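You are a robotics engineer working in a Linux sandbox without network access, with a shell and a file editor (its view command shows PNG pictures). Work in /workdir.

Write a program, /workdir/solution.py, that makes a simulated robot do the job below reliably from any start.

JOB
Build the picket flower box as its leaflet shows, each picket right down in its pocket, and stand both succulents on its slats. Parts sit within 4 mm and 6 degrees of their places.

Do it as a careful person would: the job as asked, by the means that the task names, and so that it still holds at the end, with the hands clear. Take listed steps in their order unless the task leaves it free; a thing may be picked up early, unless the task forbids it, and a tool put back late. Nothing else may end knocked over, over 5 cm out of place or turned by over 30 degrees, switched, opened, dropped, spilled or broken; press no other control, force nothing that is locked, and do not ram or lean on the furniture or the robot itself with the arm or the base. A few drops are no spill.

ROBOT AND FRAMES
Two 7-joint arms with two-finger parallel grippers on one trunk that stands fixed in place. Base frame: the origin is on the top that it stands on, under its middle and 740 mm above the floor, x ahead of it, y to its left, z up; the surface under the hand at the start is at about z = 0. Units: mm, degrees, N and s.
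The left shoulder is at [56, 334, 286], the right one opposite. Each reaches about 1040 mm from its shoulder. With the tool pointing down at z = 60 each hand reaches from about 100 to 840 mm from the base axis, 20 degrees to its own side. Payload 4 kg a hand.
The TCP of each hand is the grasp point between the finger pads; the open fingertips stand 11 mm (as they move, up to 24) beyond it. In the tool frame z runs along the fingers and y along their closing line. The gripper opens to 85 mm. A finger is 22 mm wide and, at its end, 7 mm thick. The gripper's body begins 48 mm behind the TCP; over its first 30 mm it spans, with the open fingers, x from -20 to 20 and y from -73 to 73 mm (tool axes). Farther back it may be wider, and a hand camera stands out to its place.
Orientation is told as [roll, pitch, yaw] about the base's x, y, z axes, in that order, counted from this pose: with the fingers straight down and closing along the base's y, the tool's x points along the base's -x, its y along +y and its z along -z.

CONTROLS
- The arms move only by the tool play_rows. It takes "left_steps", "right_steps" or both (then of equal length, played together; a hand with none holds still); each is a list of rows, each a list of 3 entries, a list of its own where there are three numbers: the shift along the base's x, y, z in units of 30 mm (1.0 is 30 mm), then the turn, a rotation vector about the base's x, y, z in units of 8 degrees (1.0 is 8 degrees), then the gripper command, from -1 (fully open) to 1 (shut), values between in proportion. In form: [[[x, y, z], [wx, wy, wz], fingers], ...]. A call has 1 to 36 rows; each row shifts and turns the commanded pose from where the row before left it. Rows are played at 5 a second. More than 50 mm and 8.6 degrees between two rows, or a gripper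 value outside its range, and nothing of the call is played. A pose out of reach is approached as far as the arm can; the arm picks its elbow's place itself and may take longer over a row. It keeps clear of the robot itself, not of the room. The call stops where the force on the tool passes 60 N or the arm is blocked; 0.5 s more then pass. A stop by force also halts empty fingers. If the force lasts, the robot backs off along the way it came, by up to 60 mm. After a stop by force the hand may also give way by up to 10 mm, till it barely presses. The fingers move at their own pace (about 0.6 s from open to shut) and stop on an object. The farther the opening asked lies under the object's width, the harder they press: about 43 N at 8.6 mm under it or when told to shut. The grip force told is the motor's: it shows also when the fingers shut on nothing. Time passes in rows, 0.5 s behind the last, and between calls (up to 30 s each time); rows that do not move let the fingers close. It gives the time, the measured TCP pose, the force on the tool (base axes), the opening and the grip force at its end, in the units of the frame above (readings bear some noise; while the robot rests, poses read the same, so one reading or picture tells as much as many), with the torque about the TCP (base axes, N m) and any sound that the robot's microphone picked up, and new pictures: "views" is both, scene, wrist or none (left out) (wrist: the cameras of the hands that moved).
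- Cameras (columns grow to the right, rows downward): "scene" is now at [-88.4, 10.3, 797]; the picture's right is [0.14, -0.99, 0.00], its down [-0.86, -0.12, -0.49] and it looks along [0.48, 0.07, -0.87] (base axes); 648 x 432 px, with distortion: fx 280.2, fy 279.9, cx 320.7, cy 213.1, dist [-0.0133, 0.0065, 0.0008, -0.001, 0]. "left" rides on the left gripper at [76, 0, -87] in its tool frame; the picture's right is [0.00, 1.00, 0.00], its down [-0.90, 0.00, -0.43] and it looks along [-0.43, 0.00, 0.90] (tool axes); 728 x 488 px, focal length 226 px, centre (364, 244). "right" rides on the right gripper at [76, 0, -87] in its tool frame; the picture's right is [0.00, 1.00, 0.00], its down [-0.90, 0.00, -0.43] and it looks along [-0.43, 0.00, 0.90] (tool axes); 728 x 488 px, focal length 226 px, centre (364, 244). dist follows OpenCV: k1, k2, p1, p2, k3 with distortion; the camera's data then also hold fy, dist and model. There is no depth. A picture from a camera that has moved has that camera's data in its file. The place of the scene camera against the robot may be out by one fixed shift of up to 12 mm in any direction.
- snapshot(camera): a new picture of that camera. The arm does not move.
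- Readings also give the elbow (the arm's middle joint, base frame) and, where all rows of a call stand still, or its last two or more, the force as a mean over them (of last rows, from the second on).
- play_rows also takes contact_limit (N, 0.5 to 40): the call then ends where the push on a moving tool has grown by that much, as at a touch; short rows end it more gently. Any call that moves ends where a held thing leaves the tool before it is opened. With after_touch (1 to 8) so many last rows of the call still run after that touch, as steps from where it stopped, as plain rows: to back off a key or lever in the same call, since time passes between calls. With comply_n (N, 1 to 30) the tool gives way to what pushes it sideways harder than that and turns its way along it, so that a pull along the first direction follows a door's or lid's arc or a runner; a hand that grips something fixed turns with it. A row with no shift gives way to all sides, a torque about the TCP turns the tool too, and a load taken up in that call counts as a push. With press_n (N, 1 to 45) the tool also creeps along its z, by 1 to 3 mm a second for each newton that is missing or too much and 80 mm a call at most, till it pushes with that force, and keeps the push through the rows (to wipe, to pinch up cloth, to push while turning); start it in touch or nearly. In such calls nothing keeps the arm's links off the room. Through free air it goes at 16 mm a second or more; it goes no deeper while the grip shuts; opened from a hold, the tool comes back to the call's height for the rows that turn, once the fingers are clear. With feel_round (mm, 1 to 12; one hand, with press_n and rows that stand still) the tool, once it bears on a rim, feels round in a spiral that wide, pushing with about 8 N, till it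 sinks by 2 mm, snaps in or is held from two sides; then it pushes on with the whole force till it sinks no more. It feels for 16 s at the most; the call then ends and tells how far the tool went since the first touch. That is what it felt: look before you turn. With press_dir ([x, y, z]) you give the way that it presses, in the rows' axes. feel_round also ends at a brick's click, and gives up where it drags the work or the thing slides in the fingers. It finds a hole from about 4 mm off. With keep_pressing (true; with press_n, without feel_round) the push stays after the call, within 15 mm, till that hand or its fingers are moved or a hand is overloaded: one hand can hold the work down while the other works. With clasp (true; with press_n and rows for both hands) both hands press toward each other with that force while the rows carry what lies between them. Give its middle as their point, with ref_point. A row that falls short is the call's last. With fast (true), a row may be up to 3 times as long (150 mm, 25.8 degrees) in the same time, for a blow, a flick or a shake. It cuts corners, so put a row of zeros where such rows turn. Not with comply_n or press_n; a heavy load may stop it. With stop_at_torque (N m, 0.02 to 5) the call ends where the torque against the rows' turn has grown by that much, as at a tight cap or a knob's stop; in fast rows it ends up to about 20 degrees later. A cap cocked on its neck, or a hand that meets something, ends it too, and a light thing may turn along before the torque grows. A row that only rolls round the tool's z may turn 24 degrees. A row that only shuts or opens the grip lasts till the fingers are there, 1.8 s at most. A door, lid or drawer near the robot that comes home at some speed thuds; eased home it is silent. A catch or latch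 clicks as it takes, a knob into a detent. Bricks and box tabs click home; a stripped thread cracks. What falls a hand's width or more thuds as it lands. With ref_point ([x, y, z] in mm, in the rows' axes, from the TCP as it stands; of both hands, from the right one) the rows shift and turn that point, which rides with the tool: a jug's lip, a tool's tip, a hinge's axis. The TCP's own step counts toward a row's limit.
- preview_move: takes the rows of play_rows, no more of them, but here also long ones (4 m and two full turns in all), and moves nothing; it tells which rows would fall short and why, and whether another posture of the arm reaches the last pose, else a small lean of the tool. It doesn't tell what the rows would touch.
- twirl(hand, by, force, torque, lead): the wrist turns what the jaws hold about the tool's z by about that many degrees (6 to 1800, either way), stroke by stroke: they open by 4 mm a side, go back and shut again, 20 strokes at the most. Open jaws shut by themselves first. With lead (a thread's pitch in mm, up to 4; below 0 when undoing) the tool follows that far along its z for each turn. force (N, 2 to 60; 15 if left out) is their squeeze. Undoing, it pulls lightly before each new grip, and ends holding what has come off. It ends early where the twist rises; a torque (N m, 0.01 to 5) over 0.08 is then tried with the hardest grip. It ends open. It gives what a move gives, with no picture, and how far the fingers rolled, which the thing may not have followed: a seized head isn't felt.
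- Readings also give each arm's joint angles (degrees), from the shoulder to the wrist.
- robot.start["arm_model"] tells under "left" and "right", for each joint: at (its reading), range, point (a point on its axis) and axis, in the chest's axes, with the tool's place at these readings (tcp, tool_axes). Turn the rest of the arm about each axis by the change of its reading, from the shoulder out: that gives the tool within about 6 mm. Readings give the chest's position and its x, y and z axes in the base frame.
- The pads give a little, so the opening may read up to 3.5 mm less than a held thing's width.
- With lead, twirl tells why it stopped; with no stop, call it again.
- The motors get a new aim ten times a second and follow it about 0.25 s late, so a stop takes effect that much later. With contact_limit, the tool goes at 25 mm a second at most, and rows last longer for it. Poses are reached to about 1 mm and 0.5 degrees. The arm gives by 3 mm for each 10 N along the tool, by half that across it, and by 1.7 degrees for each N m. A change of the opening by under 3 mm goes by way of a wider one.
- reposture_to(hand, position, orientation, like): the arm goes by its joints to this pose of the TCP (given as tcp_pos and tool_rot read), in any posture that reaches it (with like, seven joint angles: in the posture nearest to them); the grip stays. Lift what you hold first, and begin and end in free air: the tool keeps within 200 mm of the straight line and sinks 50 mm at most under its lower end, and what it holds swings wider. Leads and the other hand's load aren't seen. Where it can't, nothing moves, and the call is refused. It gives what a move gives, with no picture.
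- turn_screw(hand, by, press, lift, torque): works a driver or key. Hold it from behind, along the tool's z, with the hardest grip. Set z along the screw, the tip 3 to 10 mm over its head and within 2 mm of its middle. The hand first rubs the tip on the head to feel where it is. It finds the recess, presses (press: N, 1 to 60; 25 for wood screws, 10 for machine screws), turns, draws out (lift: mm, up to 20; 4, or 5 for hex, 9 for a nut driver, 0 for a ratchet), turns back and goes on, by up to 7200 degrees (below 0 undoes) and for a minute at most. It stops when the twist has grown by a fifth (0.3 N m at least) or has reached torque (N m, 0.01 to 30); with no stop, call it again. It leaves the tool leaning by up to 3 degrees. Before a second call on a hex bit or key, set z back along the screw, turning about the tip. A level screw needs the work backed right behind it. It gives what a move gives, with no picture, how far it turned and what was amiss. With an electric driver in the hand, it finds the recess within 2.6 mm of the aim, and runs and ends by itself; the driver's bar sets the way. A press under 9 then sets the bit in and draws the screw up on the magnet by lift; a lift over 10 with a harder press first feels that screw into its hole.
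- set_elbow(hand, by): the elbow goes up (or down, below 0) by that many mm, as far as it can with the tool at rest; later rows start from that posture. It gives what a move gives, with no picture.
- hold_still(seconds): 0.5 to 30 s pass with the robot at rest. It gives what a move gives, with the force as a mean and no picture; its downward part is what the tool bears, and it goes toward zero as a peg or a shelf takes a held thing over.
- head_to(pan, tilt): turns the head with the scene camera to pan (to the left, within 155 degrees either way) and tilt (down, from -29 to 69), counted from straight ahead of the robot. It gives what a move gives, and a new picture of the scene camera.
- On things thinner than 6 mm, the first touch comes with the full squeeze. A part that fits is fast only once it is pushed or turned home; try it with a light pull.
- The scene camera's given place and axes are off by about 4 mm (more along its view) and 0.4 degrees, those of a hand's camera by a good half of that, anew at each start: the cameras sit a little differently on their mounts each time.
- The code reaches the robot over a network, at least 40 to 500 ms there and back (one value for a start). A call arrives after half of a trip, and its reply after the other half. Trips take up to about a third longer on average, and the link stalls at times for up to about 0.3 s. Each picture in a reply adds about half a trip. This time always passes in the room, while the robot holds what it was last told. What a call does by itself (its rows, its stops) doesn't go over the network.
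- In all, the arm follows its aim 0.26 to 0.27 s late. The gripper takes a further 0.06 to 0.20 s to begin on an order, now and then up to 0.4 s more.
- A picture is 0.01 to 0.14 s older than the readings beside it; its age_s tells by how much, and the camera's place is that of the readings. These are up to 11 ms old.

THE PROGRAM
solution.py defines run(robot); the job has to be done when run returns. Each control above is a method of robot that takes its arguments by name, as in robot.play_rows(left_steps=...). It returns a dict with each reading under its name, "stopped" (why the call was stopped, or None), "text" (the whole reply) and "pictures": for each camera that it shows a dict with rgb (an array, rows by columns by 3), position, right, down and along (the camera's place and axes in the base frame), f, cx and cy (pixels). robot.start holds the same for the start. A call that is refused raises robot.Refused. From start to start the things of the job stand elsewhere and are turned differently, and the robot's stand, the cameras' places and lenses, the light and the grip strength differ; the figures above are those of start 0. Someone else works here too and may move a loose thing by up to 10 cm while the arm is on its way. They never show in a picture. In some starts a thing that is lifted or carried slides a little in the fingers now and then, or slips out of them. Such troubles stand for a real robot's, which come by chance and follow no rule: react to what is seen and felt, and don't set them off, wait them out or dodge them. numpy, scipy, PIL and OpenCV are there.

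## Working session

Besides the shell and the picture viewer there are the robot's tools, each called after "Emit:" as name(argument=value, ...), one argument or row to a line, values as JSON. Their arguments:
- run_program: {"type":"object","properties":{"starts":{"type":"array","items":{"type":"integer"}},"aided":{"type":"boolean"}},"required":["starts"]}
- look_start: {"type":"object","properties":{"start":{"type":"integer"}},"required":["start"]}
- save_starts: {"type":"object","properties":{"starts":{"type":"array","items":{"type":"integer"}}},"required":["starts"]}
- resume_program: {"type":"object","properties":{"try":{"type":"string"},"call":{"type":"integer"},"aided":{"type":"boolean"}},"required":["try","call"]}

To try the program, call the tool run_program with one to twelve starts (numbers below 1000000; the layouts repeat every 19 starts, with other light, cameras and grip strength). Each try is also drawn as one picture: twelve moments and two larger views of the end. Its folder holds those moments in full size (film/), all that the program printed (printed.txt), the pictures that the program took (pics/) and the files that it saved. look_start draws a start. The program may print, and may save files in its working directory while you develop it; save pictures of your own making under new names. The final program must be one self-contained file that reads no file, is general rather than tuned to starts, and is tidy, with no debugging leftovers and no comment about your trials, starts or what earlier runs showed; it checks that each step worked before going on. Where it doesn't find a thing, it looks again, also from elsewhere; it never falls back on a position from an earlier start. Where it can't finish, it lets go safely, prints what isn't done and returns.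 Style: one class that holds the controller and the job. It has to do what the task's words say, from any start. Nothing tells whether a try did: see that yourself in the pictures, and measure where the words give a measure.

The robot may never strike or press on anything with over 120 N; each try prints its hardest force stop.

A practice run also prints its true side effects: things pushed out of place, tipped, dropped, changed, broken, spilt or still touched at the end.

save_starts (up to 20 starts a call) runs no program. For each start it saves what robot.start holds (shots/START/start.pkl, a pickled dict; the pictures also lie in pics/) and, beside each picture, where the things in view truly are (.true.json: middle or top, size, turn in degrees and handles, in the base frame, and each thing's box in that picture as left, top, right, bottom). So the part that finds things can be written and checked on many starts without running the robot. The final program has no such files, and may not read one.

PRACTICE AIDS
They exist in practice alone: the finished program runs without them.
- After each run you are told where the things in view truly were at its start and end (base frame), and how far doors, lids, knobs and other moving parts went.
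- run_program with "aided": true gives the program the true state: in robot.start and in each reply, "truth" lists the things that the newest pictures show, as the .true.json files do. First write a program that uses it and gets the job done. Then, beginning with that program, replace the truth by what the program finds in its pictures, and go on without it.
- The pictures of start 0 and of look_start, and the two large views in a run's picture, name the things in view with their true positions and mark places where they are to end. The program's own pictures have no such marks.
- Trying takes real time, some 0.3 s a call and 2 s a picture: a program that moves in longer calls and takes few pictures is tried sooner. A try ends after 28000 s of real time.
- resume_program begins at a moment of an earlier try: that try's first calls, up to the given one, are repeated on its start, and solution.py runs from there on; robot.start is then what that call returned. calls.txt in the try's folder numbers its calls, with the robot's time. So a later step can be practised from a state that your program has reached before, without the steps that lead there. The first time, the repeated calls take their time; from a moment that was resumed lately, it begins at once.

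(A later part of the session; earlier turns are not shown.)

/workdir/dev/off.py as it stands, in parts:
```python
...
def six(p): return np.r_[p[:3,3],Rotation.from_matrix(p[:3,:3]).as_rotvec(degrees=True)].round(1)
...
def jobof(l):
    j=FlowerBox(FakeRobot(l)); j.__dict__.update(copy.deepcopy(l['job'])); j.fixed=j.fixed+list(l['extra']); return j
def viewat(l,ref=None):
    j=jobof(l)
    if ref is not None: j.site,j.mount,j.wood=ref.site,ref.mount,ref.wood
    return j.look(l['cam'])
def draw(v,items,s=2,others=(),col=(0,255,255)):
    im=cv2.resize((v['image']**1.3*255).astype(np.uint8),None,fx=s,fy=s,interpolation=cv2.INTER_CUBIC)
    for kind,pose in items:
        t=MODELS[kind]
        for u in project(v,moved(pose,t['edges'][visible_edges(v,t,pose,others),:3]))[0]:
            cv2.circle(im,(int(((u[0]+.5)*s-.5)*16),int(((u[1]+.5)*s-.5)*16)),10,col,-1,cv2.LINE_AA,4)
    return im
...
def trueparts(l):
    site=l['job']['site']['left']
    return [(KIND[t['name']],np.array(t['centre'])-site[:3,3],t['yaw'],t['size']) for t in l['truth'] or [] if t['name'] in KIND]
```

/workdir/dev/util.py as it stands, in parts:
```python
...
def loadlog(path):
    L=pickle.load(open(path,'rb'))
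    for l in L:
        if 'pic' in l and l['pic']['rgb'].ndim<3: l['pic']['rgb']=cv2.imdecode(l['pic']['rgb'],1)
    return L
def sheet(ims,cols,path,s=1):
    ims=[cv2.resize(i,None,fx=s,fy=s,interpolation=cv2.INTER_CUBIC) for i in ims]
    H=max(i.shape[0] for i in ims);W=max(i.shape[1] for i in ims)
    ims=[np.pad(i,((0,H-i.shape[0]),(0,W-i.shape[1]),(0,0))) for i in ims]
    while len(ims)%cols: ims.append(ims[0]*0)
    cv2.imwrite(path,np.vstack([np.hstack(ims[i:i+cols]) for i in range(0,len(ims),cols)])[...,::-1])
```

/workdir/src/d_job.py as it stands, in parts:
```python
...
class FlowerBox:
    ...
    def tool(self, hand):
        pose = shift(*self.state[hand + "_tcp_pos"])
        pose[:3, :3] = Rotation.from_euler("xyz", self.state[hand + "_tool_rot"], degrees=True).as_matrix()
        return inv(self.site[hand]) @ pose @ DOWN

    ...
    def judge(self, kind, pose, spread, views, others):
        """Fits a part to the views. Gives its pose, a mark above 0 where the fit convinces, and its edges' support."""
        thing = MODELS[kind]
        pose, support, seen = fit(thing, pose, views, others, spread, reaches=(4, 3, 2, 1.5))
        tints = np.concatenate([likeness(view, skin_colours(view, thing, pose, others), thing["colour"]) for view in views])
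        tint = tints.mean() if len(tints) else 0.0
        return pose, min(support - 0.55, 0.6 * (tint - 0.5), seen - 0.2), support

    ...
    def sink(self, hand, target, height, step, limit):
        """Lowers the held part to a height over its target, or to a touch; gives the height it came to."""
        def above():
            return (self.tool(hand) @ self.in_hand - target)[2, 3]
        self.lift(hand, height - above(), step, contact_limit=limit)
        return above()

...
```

```bash
cd /workdir; cat > dev/tr.sh <<'EOF'
#!/bin/bash
# tr.sh run from to
awk -v a=$2 -v b=$3 '{n=$1; if(n=="!!") n=$2; if(n+0>=a && n+0<=b) print}' /workdir/runs/$1/trace.txt | grep -v 'judge(' | grep -v 'changed by as much' | sed -e 's/  */ /g' -e 's/-> None//' -e 's/\[ /[/g' -e 's/\. / /g' -e 's/\.\]/]/g' -e 's/-0\([] ]\)/0\1/g' -e 's/sink(\([a-z]*\), \[[^]]*\],/sink(/' | cut -c1-${4:-200}
EOF
chmod +x dev/tr.sh; dev/tr.sh 007_start0 36 100
```

```text
 37 spot(green, [view1, view4, view5, view8, view9], [[arr, [1.50, 1.50, 0, 1.50, 1.50, 0.70]]]) -> <green [161 -205 12 0 0 90] S> 
 37 spot(green, [view1, view4, view5, view8, view9], [[arr, [1.50, 1.50, 0, 1.50, 1.50, 0.70]]])  
 37 spot(pine, [view1, view4, view5, view8, view9], [[arr, [1.50, 1.50, 0, 1.50, 1.50, 0.70]]]) -> <pine [45 -205 12 0 0 90] S> 
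 37 spot(pine, [view1, view4, view5, view8, view9], [[arr, [1.50, 1.50, 0, 1.50, 1.50, 0.70]]]) -> <pine [103 -205 12 0 0 90] S> 
 37 spot(pine, [view1, view4, view5, view8, view9], [[arr, [1.50, 1.50, 0, 1.50, 1.50, 0.70]]]) -> <pine [-13 205 12 0 0 90] S> 
 37 spot(pine, [view1, view4, view5, view8, view9], [[arr, [1.50, 1.50, 0, 1.50, 1.50, 0.70]]]) -> <pine [103 205 12 0 0 90] S> 
 37 spot(white, [view1, view4, view5, view8, view9], [[arr, [1.50, 1.50, 0, 1.50, 1.50, 0.70]]]) -> <white [-71 -205 12 0 0 90] S> 
 37 spot(white, [view1, view4, view5, view8, view9], [[arr, [1.50, 1.50, 0, 1.50, 1.50, 0.70]]]) -> <white [-71 205 12 0 0 90] S> 
 37 spot(white, [view1, view4, view5, view8, view9], [[arr, [1.50, 1.50, 0, 1.50, 1.50, 0.70]]]) -> <white [-13 -205 12 0 0 90] S> 
 37 spot(white, [view1, view4, view5, view8, view9], [[arr, [1.50, 1.50, 0, 1.50, 1.50, 0.70]]])  
 37 spot(slat, [view1, view4, view5, view8, view9], [[arr, [4, 4, 0, 0, 0, 4]], [arr, [4, 4, 0, 0, 0, 4]]]) -> <slat [25.2 345.3 12 0 0 0.1] L> cpu6
 37 spot(slat, [view1, view4, view5, view8, view9], [[arr, [4, 4, 0, 0, 0, 4]], [arr, [4, 4, 0, 0, 0, 4]]]) -> <slat [21.7 285.5 12 0 0 0.1] L> cpu6
 37 spot(pot, [view1, view4, view5, view8, view9], [[arr, [4, 4, 0, 0, 0, 0]], [arr, [4, 4, 0, 0, 0, 4]]]) -> <pot [-60 -371.4 12 0 0 0 ] R> cpu14
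 37 spot(pot, [view1, view4, view5, view8, view9], [[arr, [4, 4, 0, 0, 0, 0]], [arr, [4, 4, 0, 0, 0, 4]]]) -> <pot [77 -372.1 12 0 0 0 ] R> cpu16
37 fill(seat(slat [23 0 66])) RAISED a slat could not be put in its place
 37 pick(move(left <slat [25.2 345.3 12 0 0 0.1] L> cost 110 grip [2.2 0 28.3 -179 0 18.8] open 46/37 to [23 0 66 0 0 -90])) -> True gap 27.9
 37 travel(left, [28.9 345.3 67.6 179 0.1 -18.8], 46.00)  q[-10 27 16 132 -4 34 28]
 40 confirm(<slat [25.2 345.3 12 0 0 0.1] L>, [view10]) -> True <slat [24 344.5 12 0 0 0 ] L>
 40 spot(slat, [view10], [[arr, [4, 4, 0, 0, 0, 4]], [arr, [4, 4, 0, 0, 0, 4]]], <slat [25.2 345.3 12 0 0 0.1] L>) -> <slat [24 344.5 12 0 0 0 ] L> 
 44 put(left, seat(slat [23 0 66]), [23 0 66 0 0 -90]) -> False 
 44 travel(left, [23 -3.9 125.7 -120.8 120.8 13 ])  q[41 25 -16 116 17 51 21]
 47 track_load(left, view11)  [2.6 0.5 28.8 179.2 0 -17 ]
 47 track_frame(left, view11)  [254.7 99.1 0 0 0 0.1]
 50 sink( 2.00, 1.20, 2.50) -> 8.48 off [-0.3 1.7] F [0.3, -0.8, 1.0] T [0.1, -0.02, -0.03]
 53 track_load(left, view12)  [3.8 1.2 28.6 -178.9 0.1 19.9]
 53 track_frame(left, view12)  [254.7 99.1 0 0 0 0.1]
 58 sink( 2.00, 1.20, 2.50) -> 7.10 off [-0.3 -0.7] F [0.0, 1.0, 0.5] T [-0.04, 0.01, 0.02]
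 61 track_load(left, view13)  [4.7 1.4 28.7 -178.8 0.2 21 ]
 61 track_frame(left, view13)  [254.7 99.1 0 0 0 0.1]
 63 sink( 2.00, 1.20, 2.50) -> 8.07 off [0.7 -1 ] F [0.0, 0.0, 0.8] T [-0.11, -0.01, 0.01]
 66 track_load(left, view14)  [4.4 1.3 28.8 -178.7 0.4 21.1]
 66 track_frame(left, view14)  [254.7 99.1 0 0 0 0.1]
 68 sink( 2.00, 1.20, 2.50) -> 7.91 off [0.4 1 ] F [-0.4, -0.2, 0.4] T [-0.08, -0.01, -0.04]
 71 track_load(left, view15)  [4.3 1.4 29.1 -178.7 0.4 21.1]
 71 track_frame(left, view15)  [254.7 99.1 0 0 0 0.1]
 76 sink( 2.00, 1.20, 2.50) -> 8.37 off [0.8 -1.1] F [0.2, 1.1, 0.1] T [-0.02, 0.02, 0.01]
 79 track_load(left, view16)  [4.3 1.6 28.8 -178.7 0.5 20.9]
 79 track_frame(left, view16)  [254.7 99.1 0 0 0 0.1]
 80 sink( 2.00, 1.20, 2.50) -> 8.77 off [-0.4 -0.3] F [0.0, -0.6, -0.2] T [0.01, -0.03, -0.04]
 83 track_load(left, view17)  [4.1 1.7 29 -178.7 0.4 21 ]
 83 track_frame(left, view17)  [254.7 99.1 0 0 0 0.1]
 85 sink( 2.00, 1.20, 2.50) -> 8.67 off [0.3 -2.7] F [0.0, 0.6, -0.1] T [0.0, 0.0, -0.03]
 88 track_load(left, view18)  [4.4 1.3 28.6 -178.7 0.4 21.1]
 88 track_frame(left, view18)  [254.7 99.1 0 0 0 0.1]
 93 sink( 2.00, 1.20, 2.50) -> 8.54 off [-0.6 1.7] F [1.1, -0.4, 0.2] T [-0.07, 0.05, -0.06]
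 96 track_load(left, view19)  [4.6 1.4 28.4 -178.8 0.5 20.6]
 96 track_frame(left, view19)  [254.7 99.1 0 0 0 0.1]
 98 sink( 2.00, 1.20, 2.50) -> 7.76 off [0.4 -1.2] F [-0.8, -0.2, 0.2] T [-0.05, 0.01, -0.02]
```

```bash
cd /workdir; dev/tr.sh 007_start2 90 150
```

```text
 90 sink( 2.00, 1.20, 2.50) -> 1.98 off [-0.1 0.2] F [-0.1, 0.4, 0.2] T [0.02, -0.01, -0.02]
 91 sink( -9, 1.20, 4) -> 0.62 off [0.1 0.7] F [0.0, 0.3, 0.7] T [0.05, 0.03, 0.0]
 92 release(right, 37.00)  
 96 inspect(<slat [-23 0 66 0 0 90] S>, seat(slat [-23 0 66]), [view19])  <slat [-22.5 0.7 66.8 0.3 -0.2 89.8] S seated>
96 fill(seat(green [68.8 0 22 ])) RAISED a green picket could not be put in its place
 96 pick(move(right <green [161 -205 12 0 0 90] S> cost 34 grip [0 0 148 -180 0 0] open 30/30 to [68.8 0 22 0 0 90 ])) -> True gap 11.8
 96 travel(right, [161 -205 223.7 127.3 127.3 0 ], 30.00)  q[-19 23 -31 98 13 63 74]
 99 confirm(<green [161 -205 12 0 0 90] S>, [view20]) -> True <green [159.5 -205 12 0.6 0.2 90.2] S>
 105 put(right, seat(green [68.8 0 22 ]), [68.8 0 22 0 0 90 ]) -> False 
 105 travel(right, [70.3 0.1 235.6 127.2 127.2 -0.3])  q[9 20 -35 100 13 64 42]
 109 track_load(right, view21)  [-3.4 0 169.3 -180 0 -2.1]
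 109 track_frame(right, view21)  [315.2 -99.9 0 0 0 0 ]
 110 sink( 47.00, 3.00, 4) -> 48.05 off [1.7 -1 ] F [0.3, 0.0, -0.2] T [-0.01, -0.01, 0.02]
 113 sink( 36.00, 1.20, 5) -> 36.35 off [-0.5 -0.6] F [-0.1, 0.5, -0.4] T [-0.03, 0.0, -0.01]
 114 sink( 5, 5.00, 12) -> 18.65 off [-0.8 -0.2] F [0.5, -0.4, 1.0] T [0.02, -0.04, 0.0]
 115 sink( -9, 1.20, 4) -> 18.65 off [-0.8 -0.2] F [0.8, 0.2, 0.8] T [-0.02, -0.02, 0.02]
 118 track_load(right, view22)  [-3.4 0.2 168.8 -180 0 -2.1]
 118 track_frame(right, view22)  [315.2 -99.9 0 0 0 0 ]
 118 sink( 47.00, 3.00, 4) -> 47.25 off [2.2 0 ] F [0.3, 0.1, 0.0] T [0.01, -0.01, -0.02]
 124 sink( 36.00, 1.20, 5) -> 36.05 off [-1.2 -0.6] F [0.0, -0.2, 0.3] T [-0.01, 0.0, -0.04]
 125 sink( 5, 5.00, 12) -> 19.35 off [-0.2 -0.8] F [1.1, -1.3, 0.5] T [0.01, -0.1, 0.02]
 126 sink( -9, 1.20, 4) -> 19.35 off [-0.4 -0.8] F [1.5, 0.3, -0.5] T [0.03, -0.05, 0.0]
 129 track_load(right, view23)  [-3.4 0.5 168.8 -180 0 -2.1]
 129 track_frame(right, view23)  [315.3 -99.8 0 0 0 0 ]
 129 sink( 47.00, 3.00, 4) -> 46.85 off [1.4 -0.1] F [0.9, 0.5, -0.6] T [0.02, 0.03, 0.0]
 131 sink( 36.00, 1.20, 5) -> 36.45 off [-1.2 1.4] F [0.3, 0.2, -0.7] T [-0.01, 0.0, -0.03]
 132 sink( 5, 5.00, 12) -> 18.95 off [0 1] F [-0.3, 0.2, 0.4] T [-0.01, 0.0, 0.0]
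 133 sink( -9, 1.20, 4) -> 18.95 off [-0.2 1 ] F [0.1, 0.3, 0.8] T [0.01, 0.0, 0.0]
 136 track_load(right, view24)  [-3.4 0.6 168.8 -180 0 -2.1]
 136 track_frame(right, view24)  [315.2 -100 0 0 0 0 ]
 137 sink( 47.00, 3.00, 4) -> 47.05 off [0.9 0.2] F [-0.2, -0.2, 0.4] T [0.02, -0.03, 0.02]
 140 sink( 36.00, 1.20, 5) -> 36.55 off [-0.5 -1.3] F [0.2, -0.6, -0.8] T [0.0, 0.0, 0.0]
 141 sink( 5, 5.00, 12) -> 5.45 off [-0.2 -2.5] F [0.2, 0.1, 0.0] T [-0.07, -0.07, -0.01]
 142 sink( -9, 1.20, 4) -> -8.84 off [-0.1 -2.1] F [0.9, -2.0, 0.3] T [-0.11, -0.09, -0.03]
 146 track_load(right, view25)  [-4 0.7 169.1 -180 0 -2.4]
 146 track_frame(right, view25)  [315.5 -99.7 0 0 0 0 ]
 148 sink( 47.00, 3.00, 4) -> 46.71 off [1.6 -0.1] F [0.3, -0.3, -0.3] T [0.01, 0.05, 0.03]
 150 sink( 36.00, 1.20, 5) -> 35.61 off [-1.9 0.5] F [0.7, -0.1, -1.0] T [0.03, -0.01, 0.0]
```

```bash
cd /workdir; dev/tr.sh 007_start0 19 31 | head -8; python - <<'EOF'
exec(open('/workdir/dev/off.py').read())
L=loadlog('/workdir/runs/007_start0/log.pkl')
j=jobof(L[9]); V=[viewat(L[i],j) for i in (5,6,7)]
ims=[draw(v,[('frame',np.eye(4))],1) for v in V]
L=loadlog('/workdir/runs/007_start2/log.pkl')
for i in (21,22):
    j=jobof(L[i]);v=viewat(L[i]);im=draw(v,[],3)
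    ims.append(im[300:788,728:728+728])
j=jobof(L[22]);v=viewat(L[22]);ims.append(draw(v,[('green',j.tool('right')@j.in_hand)],3)[300:788,728:728+728])
sheet(ims,3,'/workdir/pics/a.png')
EOF
```

```text
 19 calibrate(left) -> [view5, view6, view7] [[254.7 99.1 0 0 0 0.1], [1.7 2.5 -6.9 0 0.1 0 ]]
 19 travel(left, [-30 -52 270 155.9 90 0 ], 85.00)  q[30 9 -32 106 5 67 -124]
 19 travel(right, [72.9 -440.2 340 180 -0.2 0 ], 85.00)  q[45 -7 42 105 5 80 -4]
 21 reposture(right, [72.9 -440.2 340 180 -0.2 0 ])  q[4 -4 6 104 0 80 2]
 25 travel(left, [-15 0 190 180 0 0])  q[15 10 -41 122 8 50 -61]
 28 travel(left, [0 -10 190 127.3 127.3 0 ])  q[30 11 -24 120 6 50 -148]
 31 travel(left, [40 260 290 127.3 127.3 0 ], 85.00)  q[-3 -8 3 118 1 71 -84]
```

View /workdir/pics/a.png

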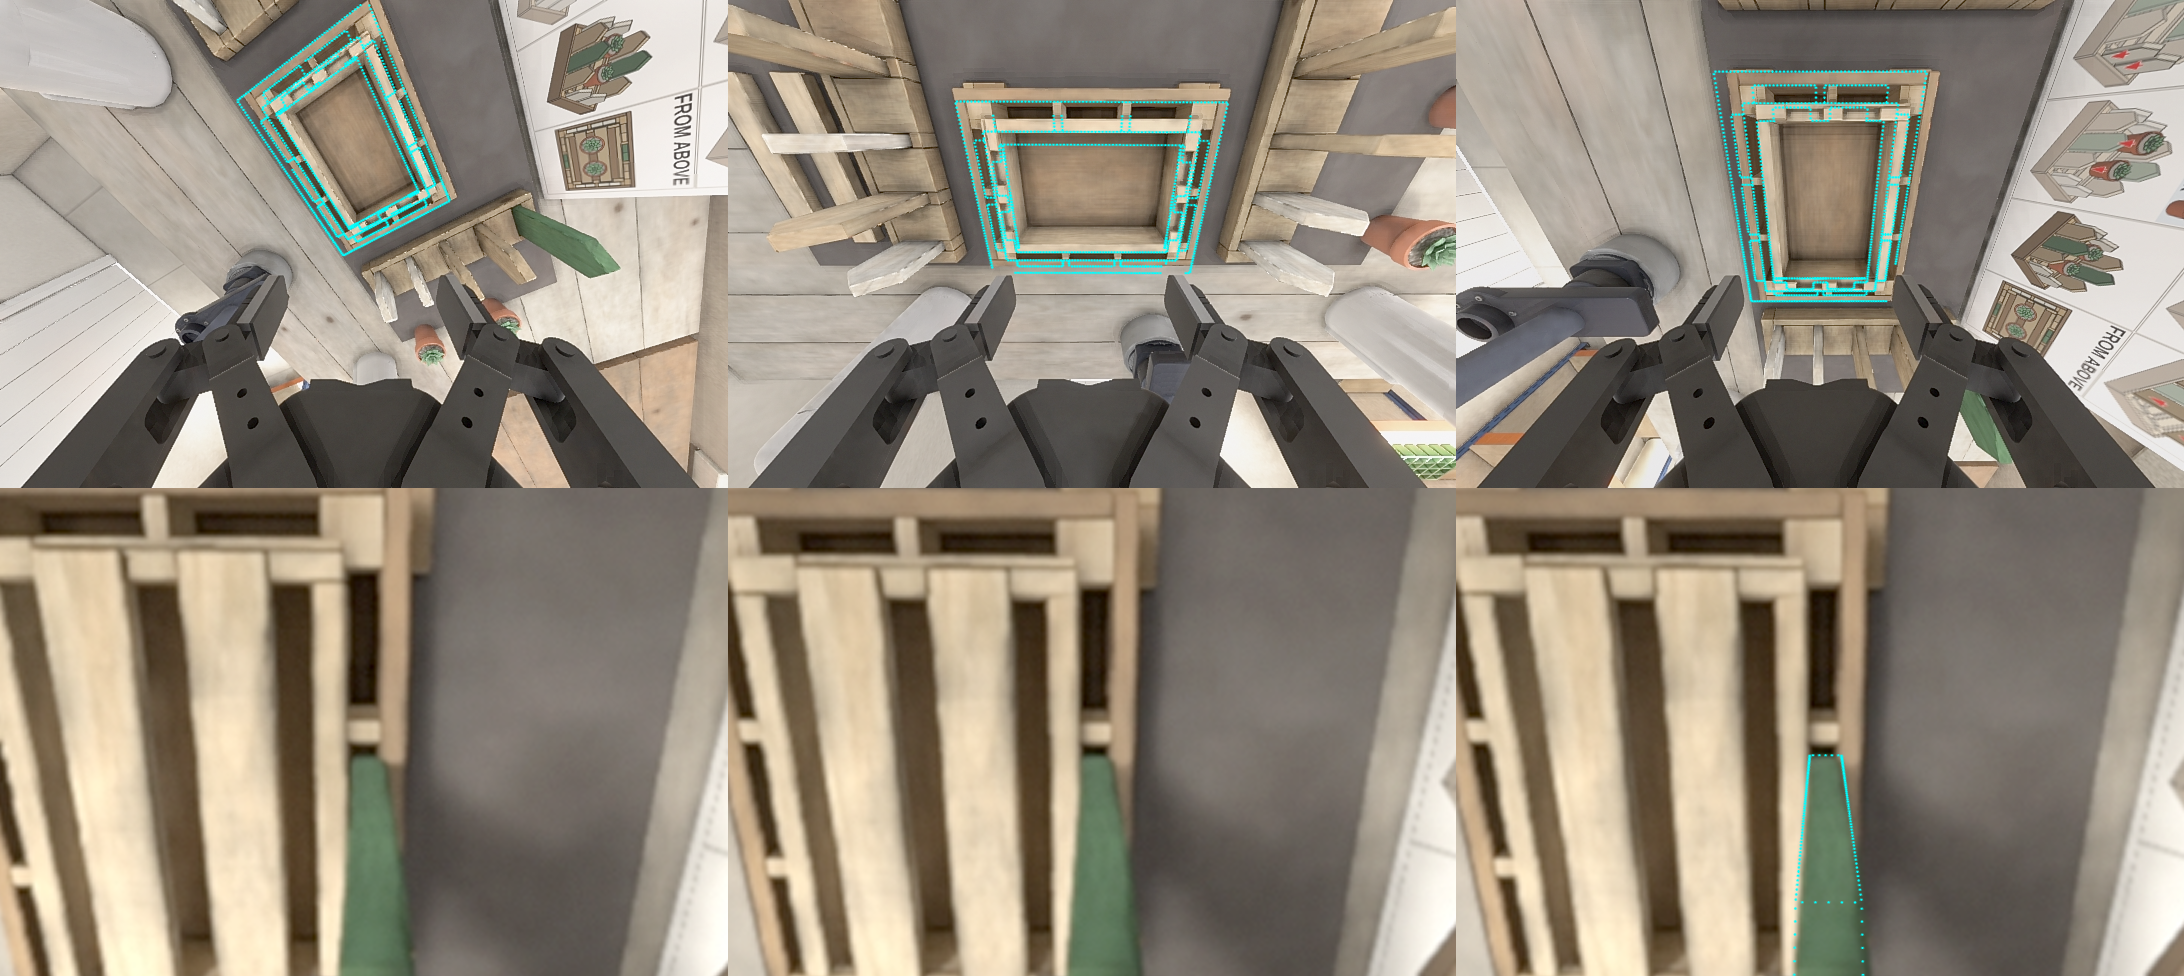

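```bash
cd /workdir; python - <<'EOF'
exec(open('/workdir/dev/off.py').read())
L=loadlog('/workdir/runs/007_start2/log.pkl')
ims=[]
j=jobof(L[21]);v=viewat(L[21]);ims.append(draw(v,[],3)[520:1300,900:1300]);ims.append(draw(v,[('green',j.tool('right')@j.in_hand)],3)[520:1300,900:1300])
print(six(j.in_hand),six(j.mount['right']))
for t in trueparts(L[21]):
    if t[0]=='green': print(t)
print(six(j.tool('right')))
j=jobof(L[22]);v=viewat(L[22]);ims.append(draw(v,[('green',j.tool('right')@j.in_hand)],3)[520:1300,900:1300])
for t in trueparts(L[22]):
    if t[0]=='green': print(t)
print(six(j.tool('right')))
sheet(ims,3,'/workdir/pics/a.png')
EOF
```

```text
[   0.5   -0.   147.6 -180.     0.     0.4] [-1.4  1.8  0.3  0.2  0.1 -0.2]
('green', array([161. , 206.5,  97. ]), -90.0, [50.0, 12.0, 170.0])
('green', array([ 72. ,   1.5, 172. ]), -90.0, [50.0, 12.0, 170.0])
[  72.    -0.8  235.  -127.2 -127.1    0.3]
('green', array([161. , 206.5,  97. ]), -90.0, [50.0, 12.0, 170.0])
('green', array([ 70. ,   3.5, 195. ]), -90.0, [50.0, 12.0, 170.0])
[  69.8    0.   257.4 -126.7 -126.9   -1.3]
```

View /workdir/pics/a.png

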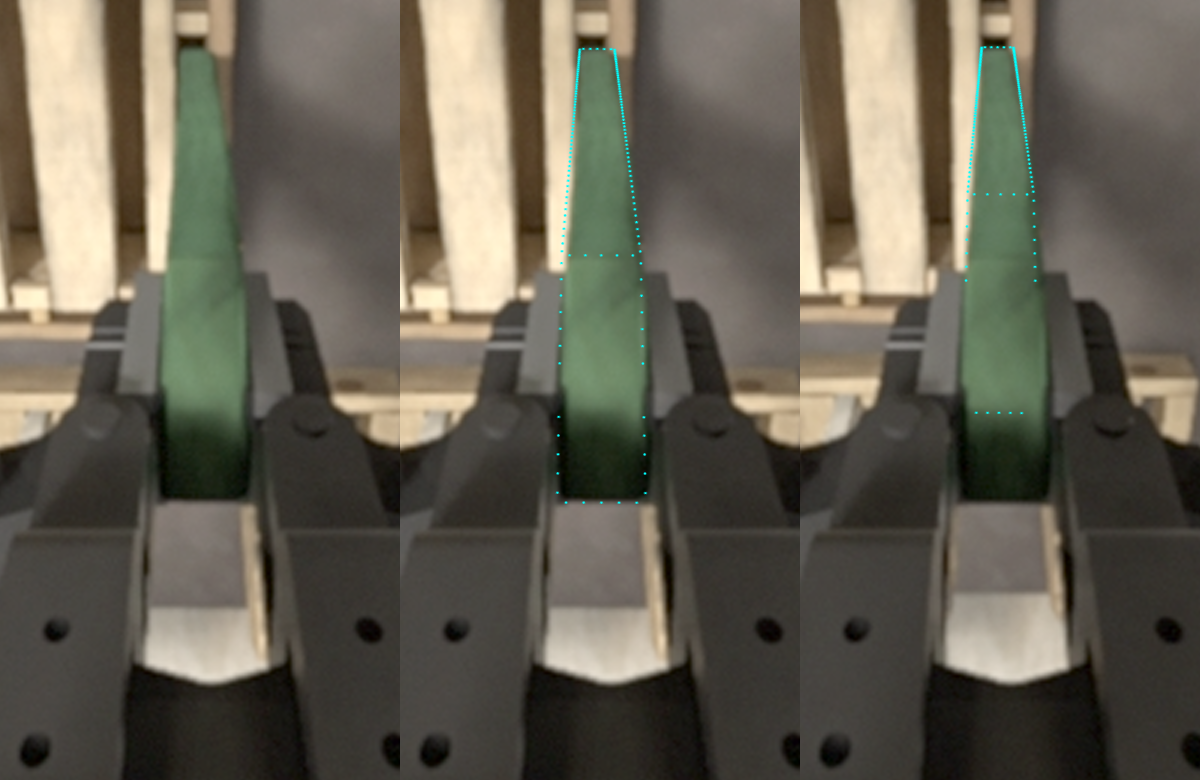

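```bash
cd /workdir; grep -E '^ *[0-9]+ (fill|pick|put|inspect|hunt|confirm|calibrate)\(' runs/007_start3/trace.txt | sed -e 's/  */ /g' -e 's/-> None//' -e 's/\[ /[/g' -e 's/\. / /g' -e 's/\.\]/]/g' -e 's/-0\([] ]\)/0\1/g' | grep -v -E 'fill|put.*True' | sed -e 's/inspect(.*view/inspect(view/' -e 's/confirm(.*view/confirm(view/' -e 's/ to \[.*\]))/))/' | cut -c1-150 | head -52
```

```text
 7 calibrate(right) -> [view1, view2, view3] [[264.9 -0.5 0 0 0 -0.1], [1.4 0.5 1.6 0 0 0 ]]
 19 calibrate(left) -> [view5, view6, view7] [[263.9 0.9 0 0 0 0 ], [-0.6 -0.3 -1 0.1 0.1 0.1]]
 37 pick(move(right <slat [15.3 284.9 12 0 0 0 ] L> cost 100 grip [0 0 26.4 -180 0 0 ] open 46/37)) -> True gap 27.7
 41 confirm(view10]) -> True <slat [14.4 284.4 12 0 0 0 ] L>
 55 inspect(view12])  <slat [23.5 0.1 65.4 0.3 -0.1 89.8] S seated>
 55 pick(move(left <slat [15.1 345.3 12 0 0 0.2] L> cost 121 grip [2.2 0 28.3 -179 0 18.8] open 46/37)) -> True gap 27.9
 60 confirm(view13]) -> True <slat [14.4 344.9 12 0 0 0 ] L>
 85 inspect(view16])  <slat [-23.1 -0.7 65.4 0.2 0.3 -89.8] S seated>
 85 pick(move(left <green [161 205 12 0 0 90] S> cost 34 grip [0 0 148 -180 0 0] open 30/30)) -> True gap 11.8
 88 confirm(view17]) -> True <green [159.8 205.2 12 0.8 0 90 ] S>
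 110 inspect(view19])  <green [68 0.3 22.1 0.2 -0.2 89.9] S seated>
 110 pick(move(right <green [161 -205 12 0 0 90] S> cost 35 grip [0 0 148 -180 0 0] open 30/30)) -> True gap 12.0
 116 confirm(view20]) -> True <green [161 -204.2 12 0.4 -0.3 89.7] S>
 133 inspect(view22])  <green [-68 0.4 22 0.1 -0.8 89.9] S seated>
 133 pick(move(right <pine [103 -205 12 0 0 90] S> cost 34 grip [0 0 120 -180 0 0] open 30/30)) -> True gap 12.1
 136 confirm(view23]) -> True <pine [101.9 -205 12 1 0.2 90.3] S>
 240 inspect(view32])  <pine [68.7 -59.8 22.5 0.2 0.4 89.5] S seated>
 240 pick(move(right <pine [45 -205 12 0 0 90] S> cost 37 grip [0 0 120 -180 0 0] open 30/30)) -> True gap 12.0
 243 confirm(view33]) -> True <pine [44 -205.2 12 1.1 0.1 89.9] S>
 349 inspect(view42])  <pine [-68.5 -59.6 21.3 1.2 -0.8 90.3] S seated>
 349 pick(move(left <pine [103 205 12 0 0 90] S> cost 35 grip [0 0 120 -180 0 0] open 30/30)) -> True gap 12.2
 354 confirm(view43]) -> True <pine [104.4 205.2 12 -0.2 -0.7 90.1] S>
 379 inspect(view45])  <pine [67.9 58.8 21.8 0.3 0 90.2] S seated>
 379 pick(move(right <pine [-13 205 12 0 0 90] S> cost 45 grip [0 0 120 -180 0 0] open 30/30)) -> True gap 12.0
 385 confirm(view46]) -> True <pine [-13.1 204.2 12 0.5 0.2 90 ] S>
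 407 inspect(view48])  <pine [-67.6 58.4 22 0.3 -0.5 89.9] S seated>
 407 pick(move(right <white [-71 205 12 0 0 90] S> cost 43 grip [0 0 94 -180 0 0] open 30/30)) -> True gap 11.9
 410 confirm(view49]) -> True <white [-70.4 203.9 12 0.5 -0.2 90 ] S>
 429 inspect(view51])  <white [-29.3 97.2 22.1 -0.1 -0.4 -0.6] S seated>
 429 pick(move(left <white [45 205 12 0 0 90] S> cost 45 grip [0 0 94 -180 0 0] open 30/30)) -> True gap 12.1
 434 confirm(view52]) -> True <white [46.1 204.2 12 -0.1 -0.1 89.9] S>
 455 inspect(view54])  <white [29.3 98.4 22.2 -0.4 0.1 0.3] S seated>
 455 pick(move(left <white [-71 -205 12 0 0 90] S> cost 45 grip [0 0 94 0 -180 0] open 30/30)) -> True gap 11.7
 458 confirm(view55]) -> True <white [-70.5 -205.9 12 1.4 -0.3 89.8] S>
 481 inspect(view57])  <white [-29.5 -97.7 21.7 -0.3 0 179.8] S seated>
 481 pick(move(left <white [-13 -205 12 0 0 90] S> cost 44 grip [0 0 94 0 -180 0] open 30/30)) -> True gap 11.9
 484 confirm(view58]) -> True <white [-12.8 -205.4 12 0.3 0.6 90 ] S>
 502 inspect(view60])  <white [29.1 -98.8 21.2 -0.2 0.5 179.9] S seated>
 502 pick(move(right <pot [115.8 -307.8 12 0 0 0 ] R> cost 49 grip [0 0 52.6 -180 0 0 ] open 74/74)) -> True gap 55.8
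 507 confirm(view61]) -> True <pot [118.5 -309 12 0 0 0 ] R>
 522 inspect(view63])  <pot [0.4 39 80 0 0 -30 ] R seated>
 522 pick(move(left <pot [-57.7 -340 12 0 0 0 ] R> cost 81 grip [-13.6 0 50.8 -63.5 153.3 -8.4] open 74/74)) -> False gap 74.6
 528 confirm(view64]) -> False <pot [-57.7 -340 12 0 0 0 ] R LOST>
 528 hunt(<pot [-57.7 -340 12 0 0 0 ] R LOST>)  <pot [-56.8 -341.5 12 0 0 0 ] R> cpu8
 537 pick(move(left <pot [-56.8 -341.5 12 0 0 0 ] R> cost 81 grip [-13.6 0 50.8 -63.5 153.3 -8.4] open 74/74)) -> False gap 74.5
 543 confirm(view67]) -> False <pot [-56.8 -341.5 12 0 0 0 ] R LOST>
 543 hunt(<pot [-56.8 -341.5 12 0 0 0 ] R LOST>)  <pot [-57.1 -341.5 12 0 0 0 ] R> cpu8
 552 pick(move(left <pot [-57.1 -341.5 12 0 0 0 ] R> cost 81 grip [-13.6 0 50.8 -63.5 153.3 -8.4] open 74/74)) -> False gap 74.3
 559 confirm(view70]) -> False <pot [-57.1 -341.5 12 0 0 0 ] R LOST>
 559 hunt(<pot [-57.1 -341.5 12 0 0 0 ] R LOST>)  <pot [-60.9 -344.7 17.2 -5.2 1.6 -79.5] T> cpu7
 568 pick(move(left <pot [-60.9 -344.7 17.2 -5.2 1.6 -79.5] T> cost 62 grip [0 0 52.6 -90 -155.9 0 ] open 74/74)) RAISED no free way for the left hand
 570 pick(move(left <pot [-60.9 -344.7 17.2 -5.2 1.6 -79.5] T> cost 58 grip [0 0 52.6 -90 -155.9 0 ] open 74/74)) RAISED no free way for the left hand
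```

View /workdir/runs/007_start3/film.png

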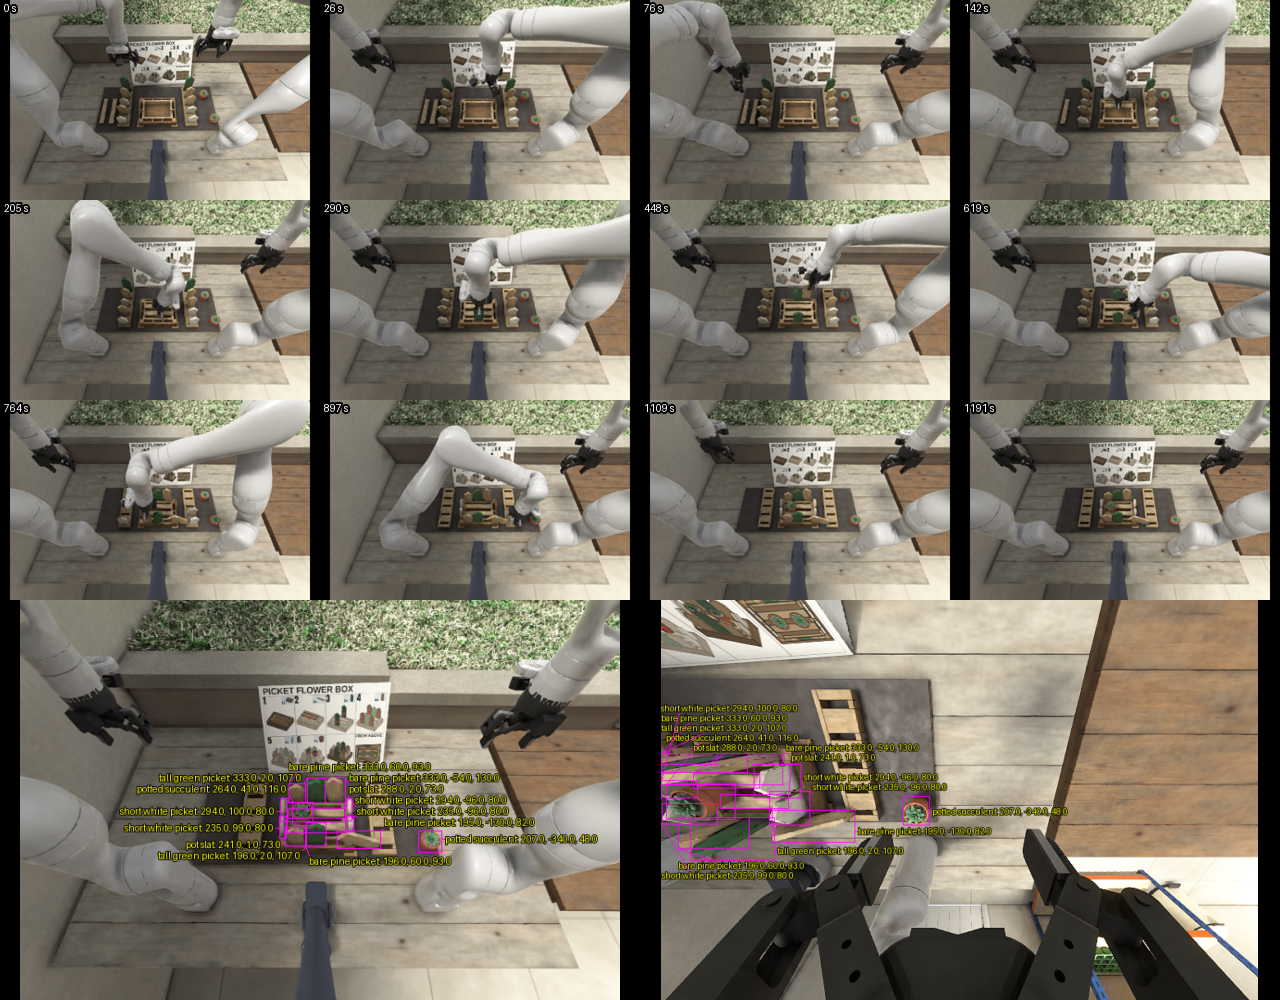

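```bash
cd /workdir; dev/tr.sh 007_start3 136 240 | grep -v track_frame | grep -v 'sink( 47' | sed 's/ T \[.*//' ; python - <<'EOF'
exec(open('/workdir/dev/off.py').read())
L=loadlog('/workdir/runs/007_start3/log.pkl')
ims=[]
for i in (24,25,31,32):
    j=jobof(L[i]);v=viewat(L[i]);tool=j.tool('right')
    c=min([t for t in trueparts(L[i]) if t[0]=='pine'],key=lambda t:np.linalg.norm(t[1]-tool[:3,3]))
    print(i,six(tool),c[1]+j.site['left'][:3,3]-j.site['right'][:3,3],c[2],six(j.in_hand))
    ims.append(draw(v,[('pine',tool@j.in_hand)] if i<32 else [],3)[420:1300,860:1340])
sheet(ims,4,'/workdir/pics/a.png')
EOF
```

```text
 136 confirm(<pine [103 -205 12 0 0 90] S>, [view23]) -> True <pine [101.9 -205 12 1 0.2 90.3] S>
 140 put(right, seat(pine [68.8 -58.6 22 ]), [68.8 -58.6 22 0 0 90 ]) -> True 
 140 travel(right, [70.3 -58.8 208.7 -127.2 -127.2 -0.1])  q[27 18 -22 106 7 57 39]
 143 track_load(right, view24)  [-17.8 0 119.8 -179.4 0 -14.1]
 151 sink( 36.00, 1.20, 5) -> 38.48 off [-0.6 0.2] F [-0.1, -2.6, -0.8]
 152 sink( 5, 5.00, 12) -> 38.47 off [-0.4 0.4] F [1.4, -0.9, 0.4]
 153 sink( -9, 1.20, 4) -> 38.47 off [-0.4 0.5] F [0.6, -1.2, 1.1]
 157 track_load(right, view25)  [-21.9 0.3 123.9 -179.2 0 -16.8]
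 166 sink( 36.00, 1.20, 5) -> 36.16 off [-0.6 0.2] F [1.4, -2.5, 1.1]
 167 sink( 5, 5.00, 12) -> 33.86 off [-0.2 0.4] F [1.1, -0.8, -0.3]
 168 sink( -9, 1.20, 4) -> 33.77 off [-0.2 0.5] F [0.8, -0.6, 0.9]
 172 track_load(right, view26)  [-30.6 0.4 128.4 -178.6 0 -22.6]
 181 sink( 36.00, 1.20, 5) -> 36.80 off [0 2] F [-0.1, -4.0, 0.0]
 182 sink( 5, 5.00, 12) -> 27.83 off [0 4.3] F [0.2, -0.9, 1.3]
 183 sink( -9, 1.20, 4) -> 27.82 off [-0.2 4.4] F [0.9, -2.2, 0.8]
 187 track_load(right, view27)  [-37.6 0.6 135.3 -178.1 0 -26.2]
 193 sink( 36.00, 1.20, 5) -> 36.97 off [-1.5 -0.8] F [0.6, 0.2, 0.1]
 194 sink( 5, 5.00, 12) -> 18.58 off [0.2 -1.2] F [1.4, -0.5, 1.6]
 195 sink( -9, 1.20, 4) -> 18.57 off [0.1 -1.1] F [1.1, -1.0, -0.3]
 198 track_load(right, view28)  [-37.7 0.8 135.5 -178.1 0 -26.2]
 200 sink( 36.00, 1.20, 5) -> 36.34 off [-2.9 -0.5] F [-0.3, 0.4, -0.7]
 201 sink( 5, 5.00, 12) -> 31.34 off [-1.9 -0.5] F [-0.7, -0.2, 0.8]
 202 sink( -9, 1.20, 4) -> 31.34 off [-2.2 -0.8] F [-0.5, -0.1, 0.7]
 205 track_load(right, view29)  [-40.8 1 136.9 -177.8 0 -27.9]
 211 sink( 36.00, 1.20, 5) -> 35.93 off [0.6 -0.9] F [-0.8, 0.1, -0.2]
 212 sink( 5, 5.00, 12) -> 15.63 off [1 -0.9] F [0.3, 0.1, 0.7]
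 213 sink( -9, 1.20, 4) -> 15.73 off [0.9 -1 ] F [-0.5, -0.3, 0.2]
 216 track_load(right, view30)  [-66.2 1 137.2 -174.7 0 -43.4]
 224 sink( 36.00, 1.20, 5) -> 35.73 off [-1.7 2.7] F [0.0, -2.1, 0.2]
 225 sink( 5, 5.00, 12) -> 18.38 off [-1.6 5.1] F [-0.8, -0.6, -0.1]
 226 sink( -9, 1.20, 4) -> 17.78 off [-2.7 4.8] F [-0.4, 0.2, 1.0]
 229 track_load(right, view31)  [-52.8 1 143.1 -176.6 0 -34.7]
 233 sink( 36.00, 1.20, 5) -> 35.75 off [-0.5 -2.4] F [0.4, -0.5, -0.5]
 234 sink( 5, 5.00, 12) -> 4.75 off [0.5 -2.3] F [0.2, 0.4, 1.7]
 235 sink( -9, 1.20, 4) -> 4.86 off [0.4 -2.2] F [-0.1, 0.9, 0.9]
 236 release(right, 30.00)  
 240 inspect(<pine [68.8 -58.6 22 0 0 90 ] S>, seat(pine [68.8 -58.6 22 ]), [view32])  <pine [68.7 -59.8 22.5 0.2 0.4 89.5] S seated>
240 fill(seat(pine [-68.8 -58.6 22 ]))  
 240 pick(move(right <pine [45 -205 12 0 0 90] S> cost 37 grip [0 0 120 -180 0 0] open 30/30 to [-68.8 -58.6 22 0 0 90 ])) -> True gap 12.0
 240 travel(right, [45 -205 195.7 127.3 127.3 0 ], 30.00)  q[7 6 -21 124 3 51 60]
24 [  71.3  -59.3  208.2 -126.7 -127.1   -0.2] [ 71.4 -57.5 159. ] -90.0 [  -0.     0.   120.7 -180.    -0.    -0.2]
25 [  70.5  -59.5  208.1 -122.5 -122.7   -9.6] [ 70.3 -53.3 159. ] -90.0 [ -17.8   -0.   119.8 -179.4   -0.   -14.1]
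31 [  69.5  -64.   240.  -111.9 -112.   -28. ] [ 69.7 -54.5 193. ] -90.0 [ -66.2    1.   137.2 -174.7   -0.   -43.4]
32 [  67.4  -66.8  242.3 -114.6 -115.2  -22.5] [ 68.6 -54.6 130. ] -90.0 [ -52.8    1.   143.1 -176.6   -0.   -34.7]
```

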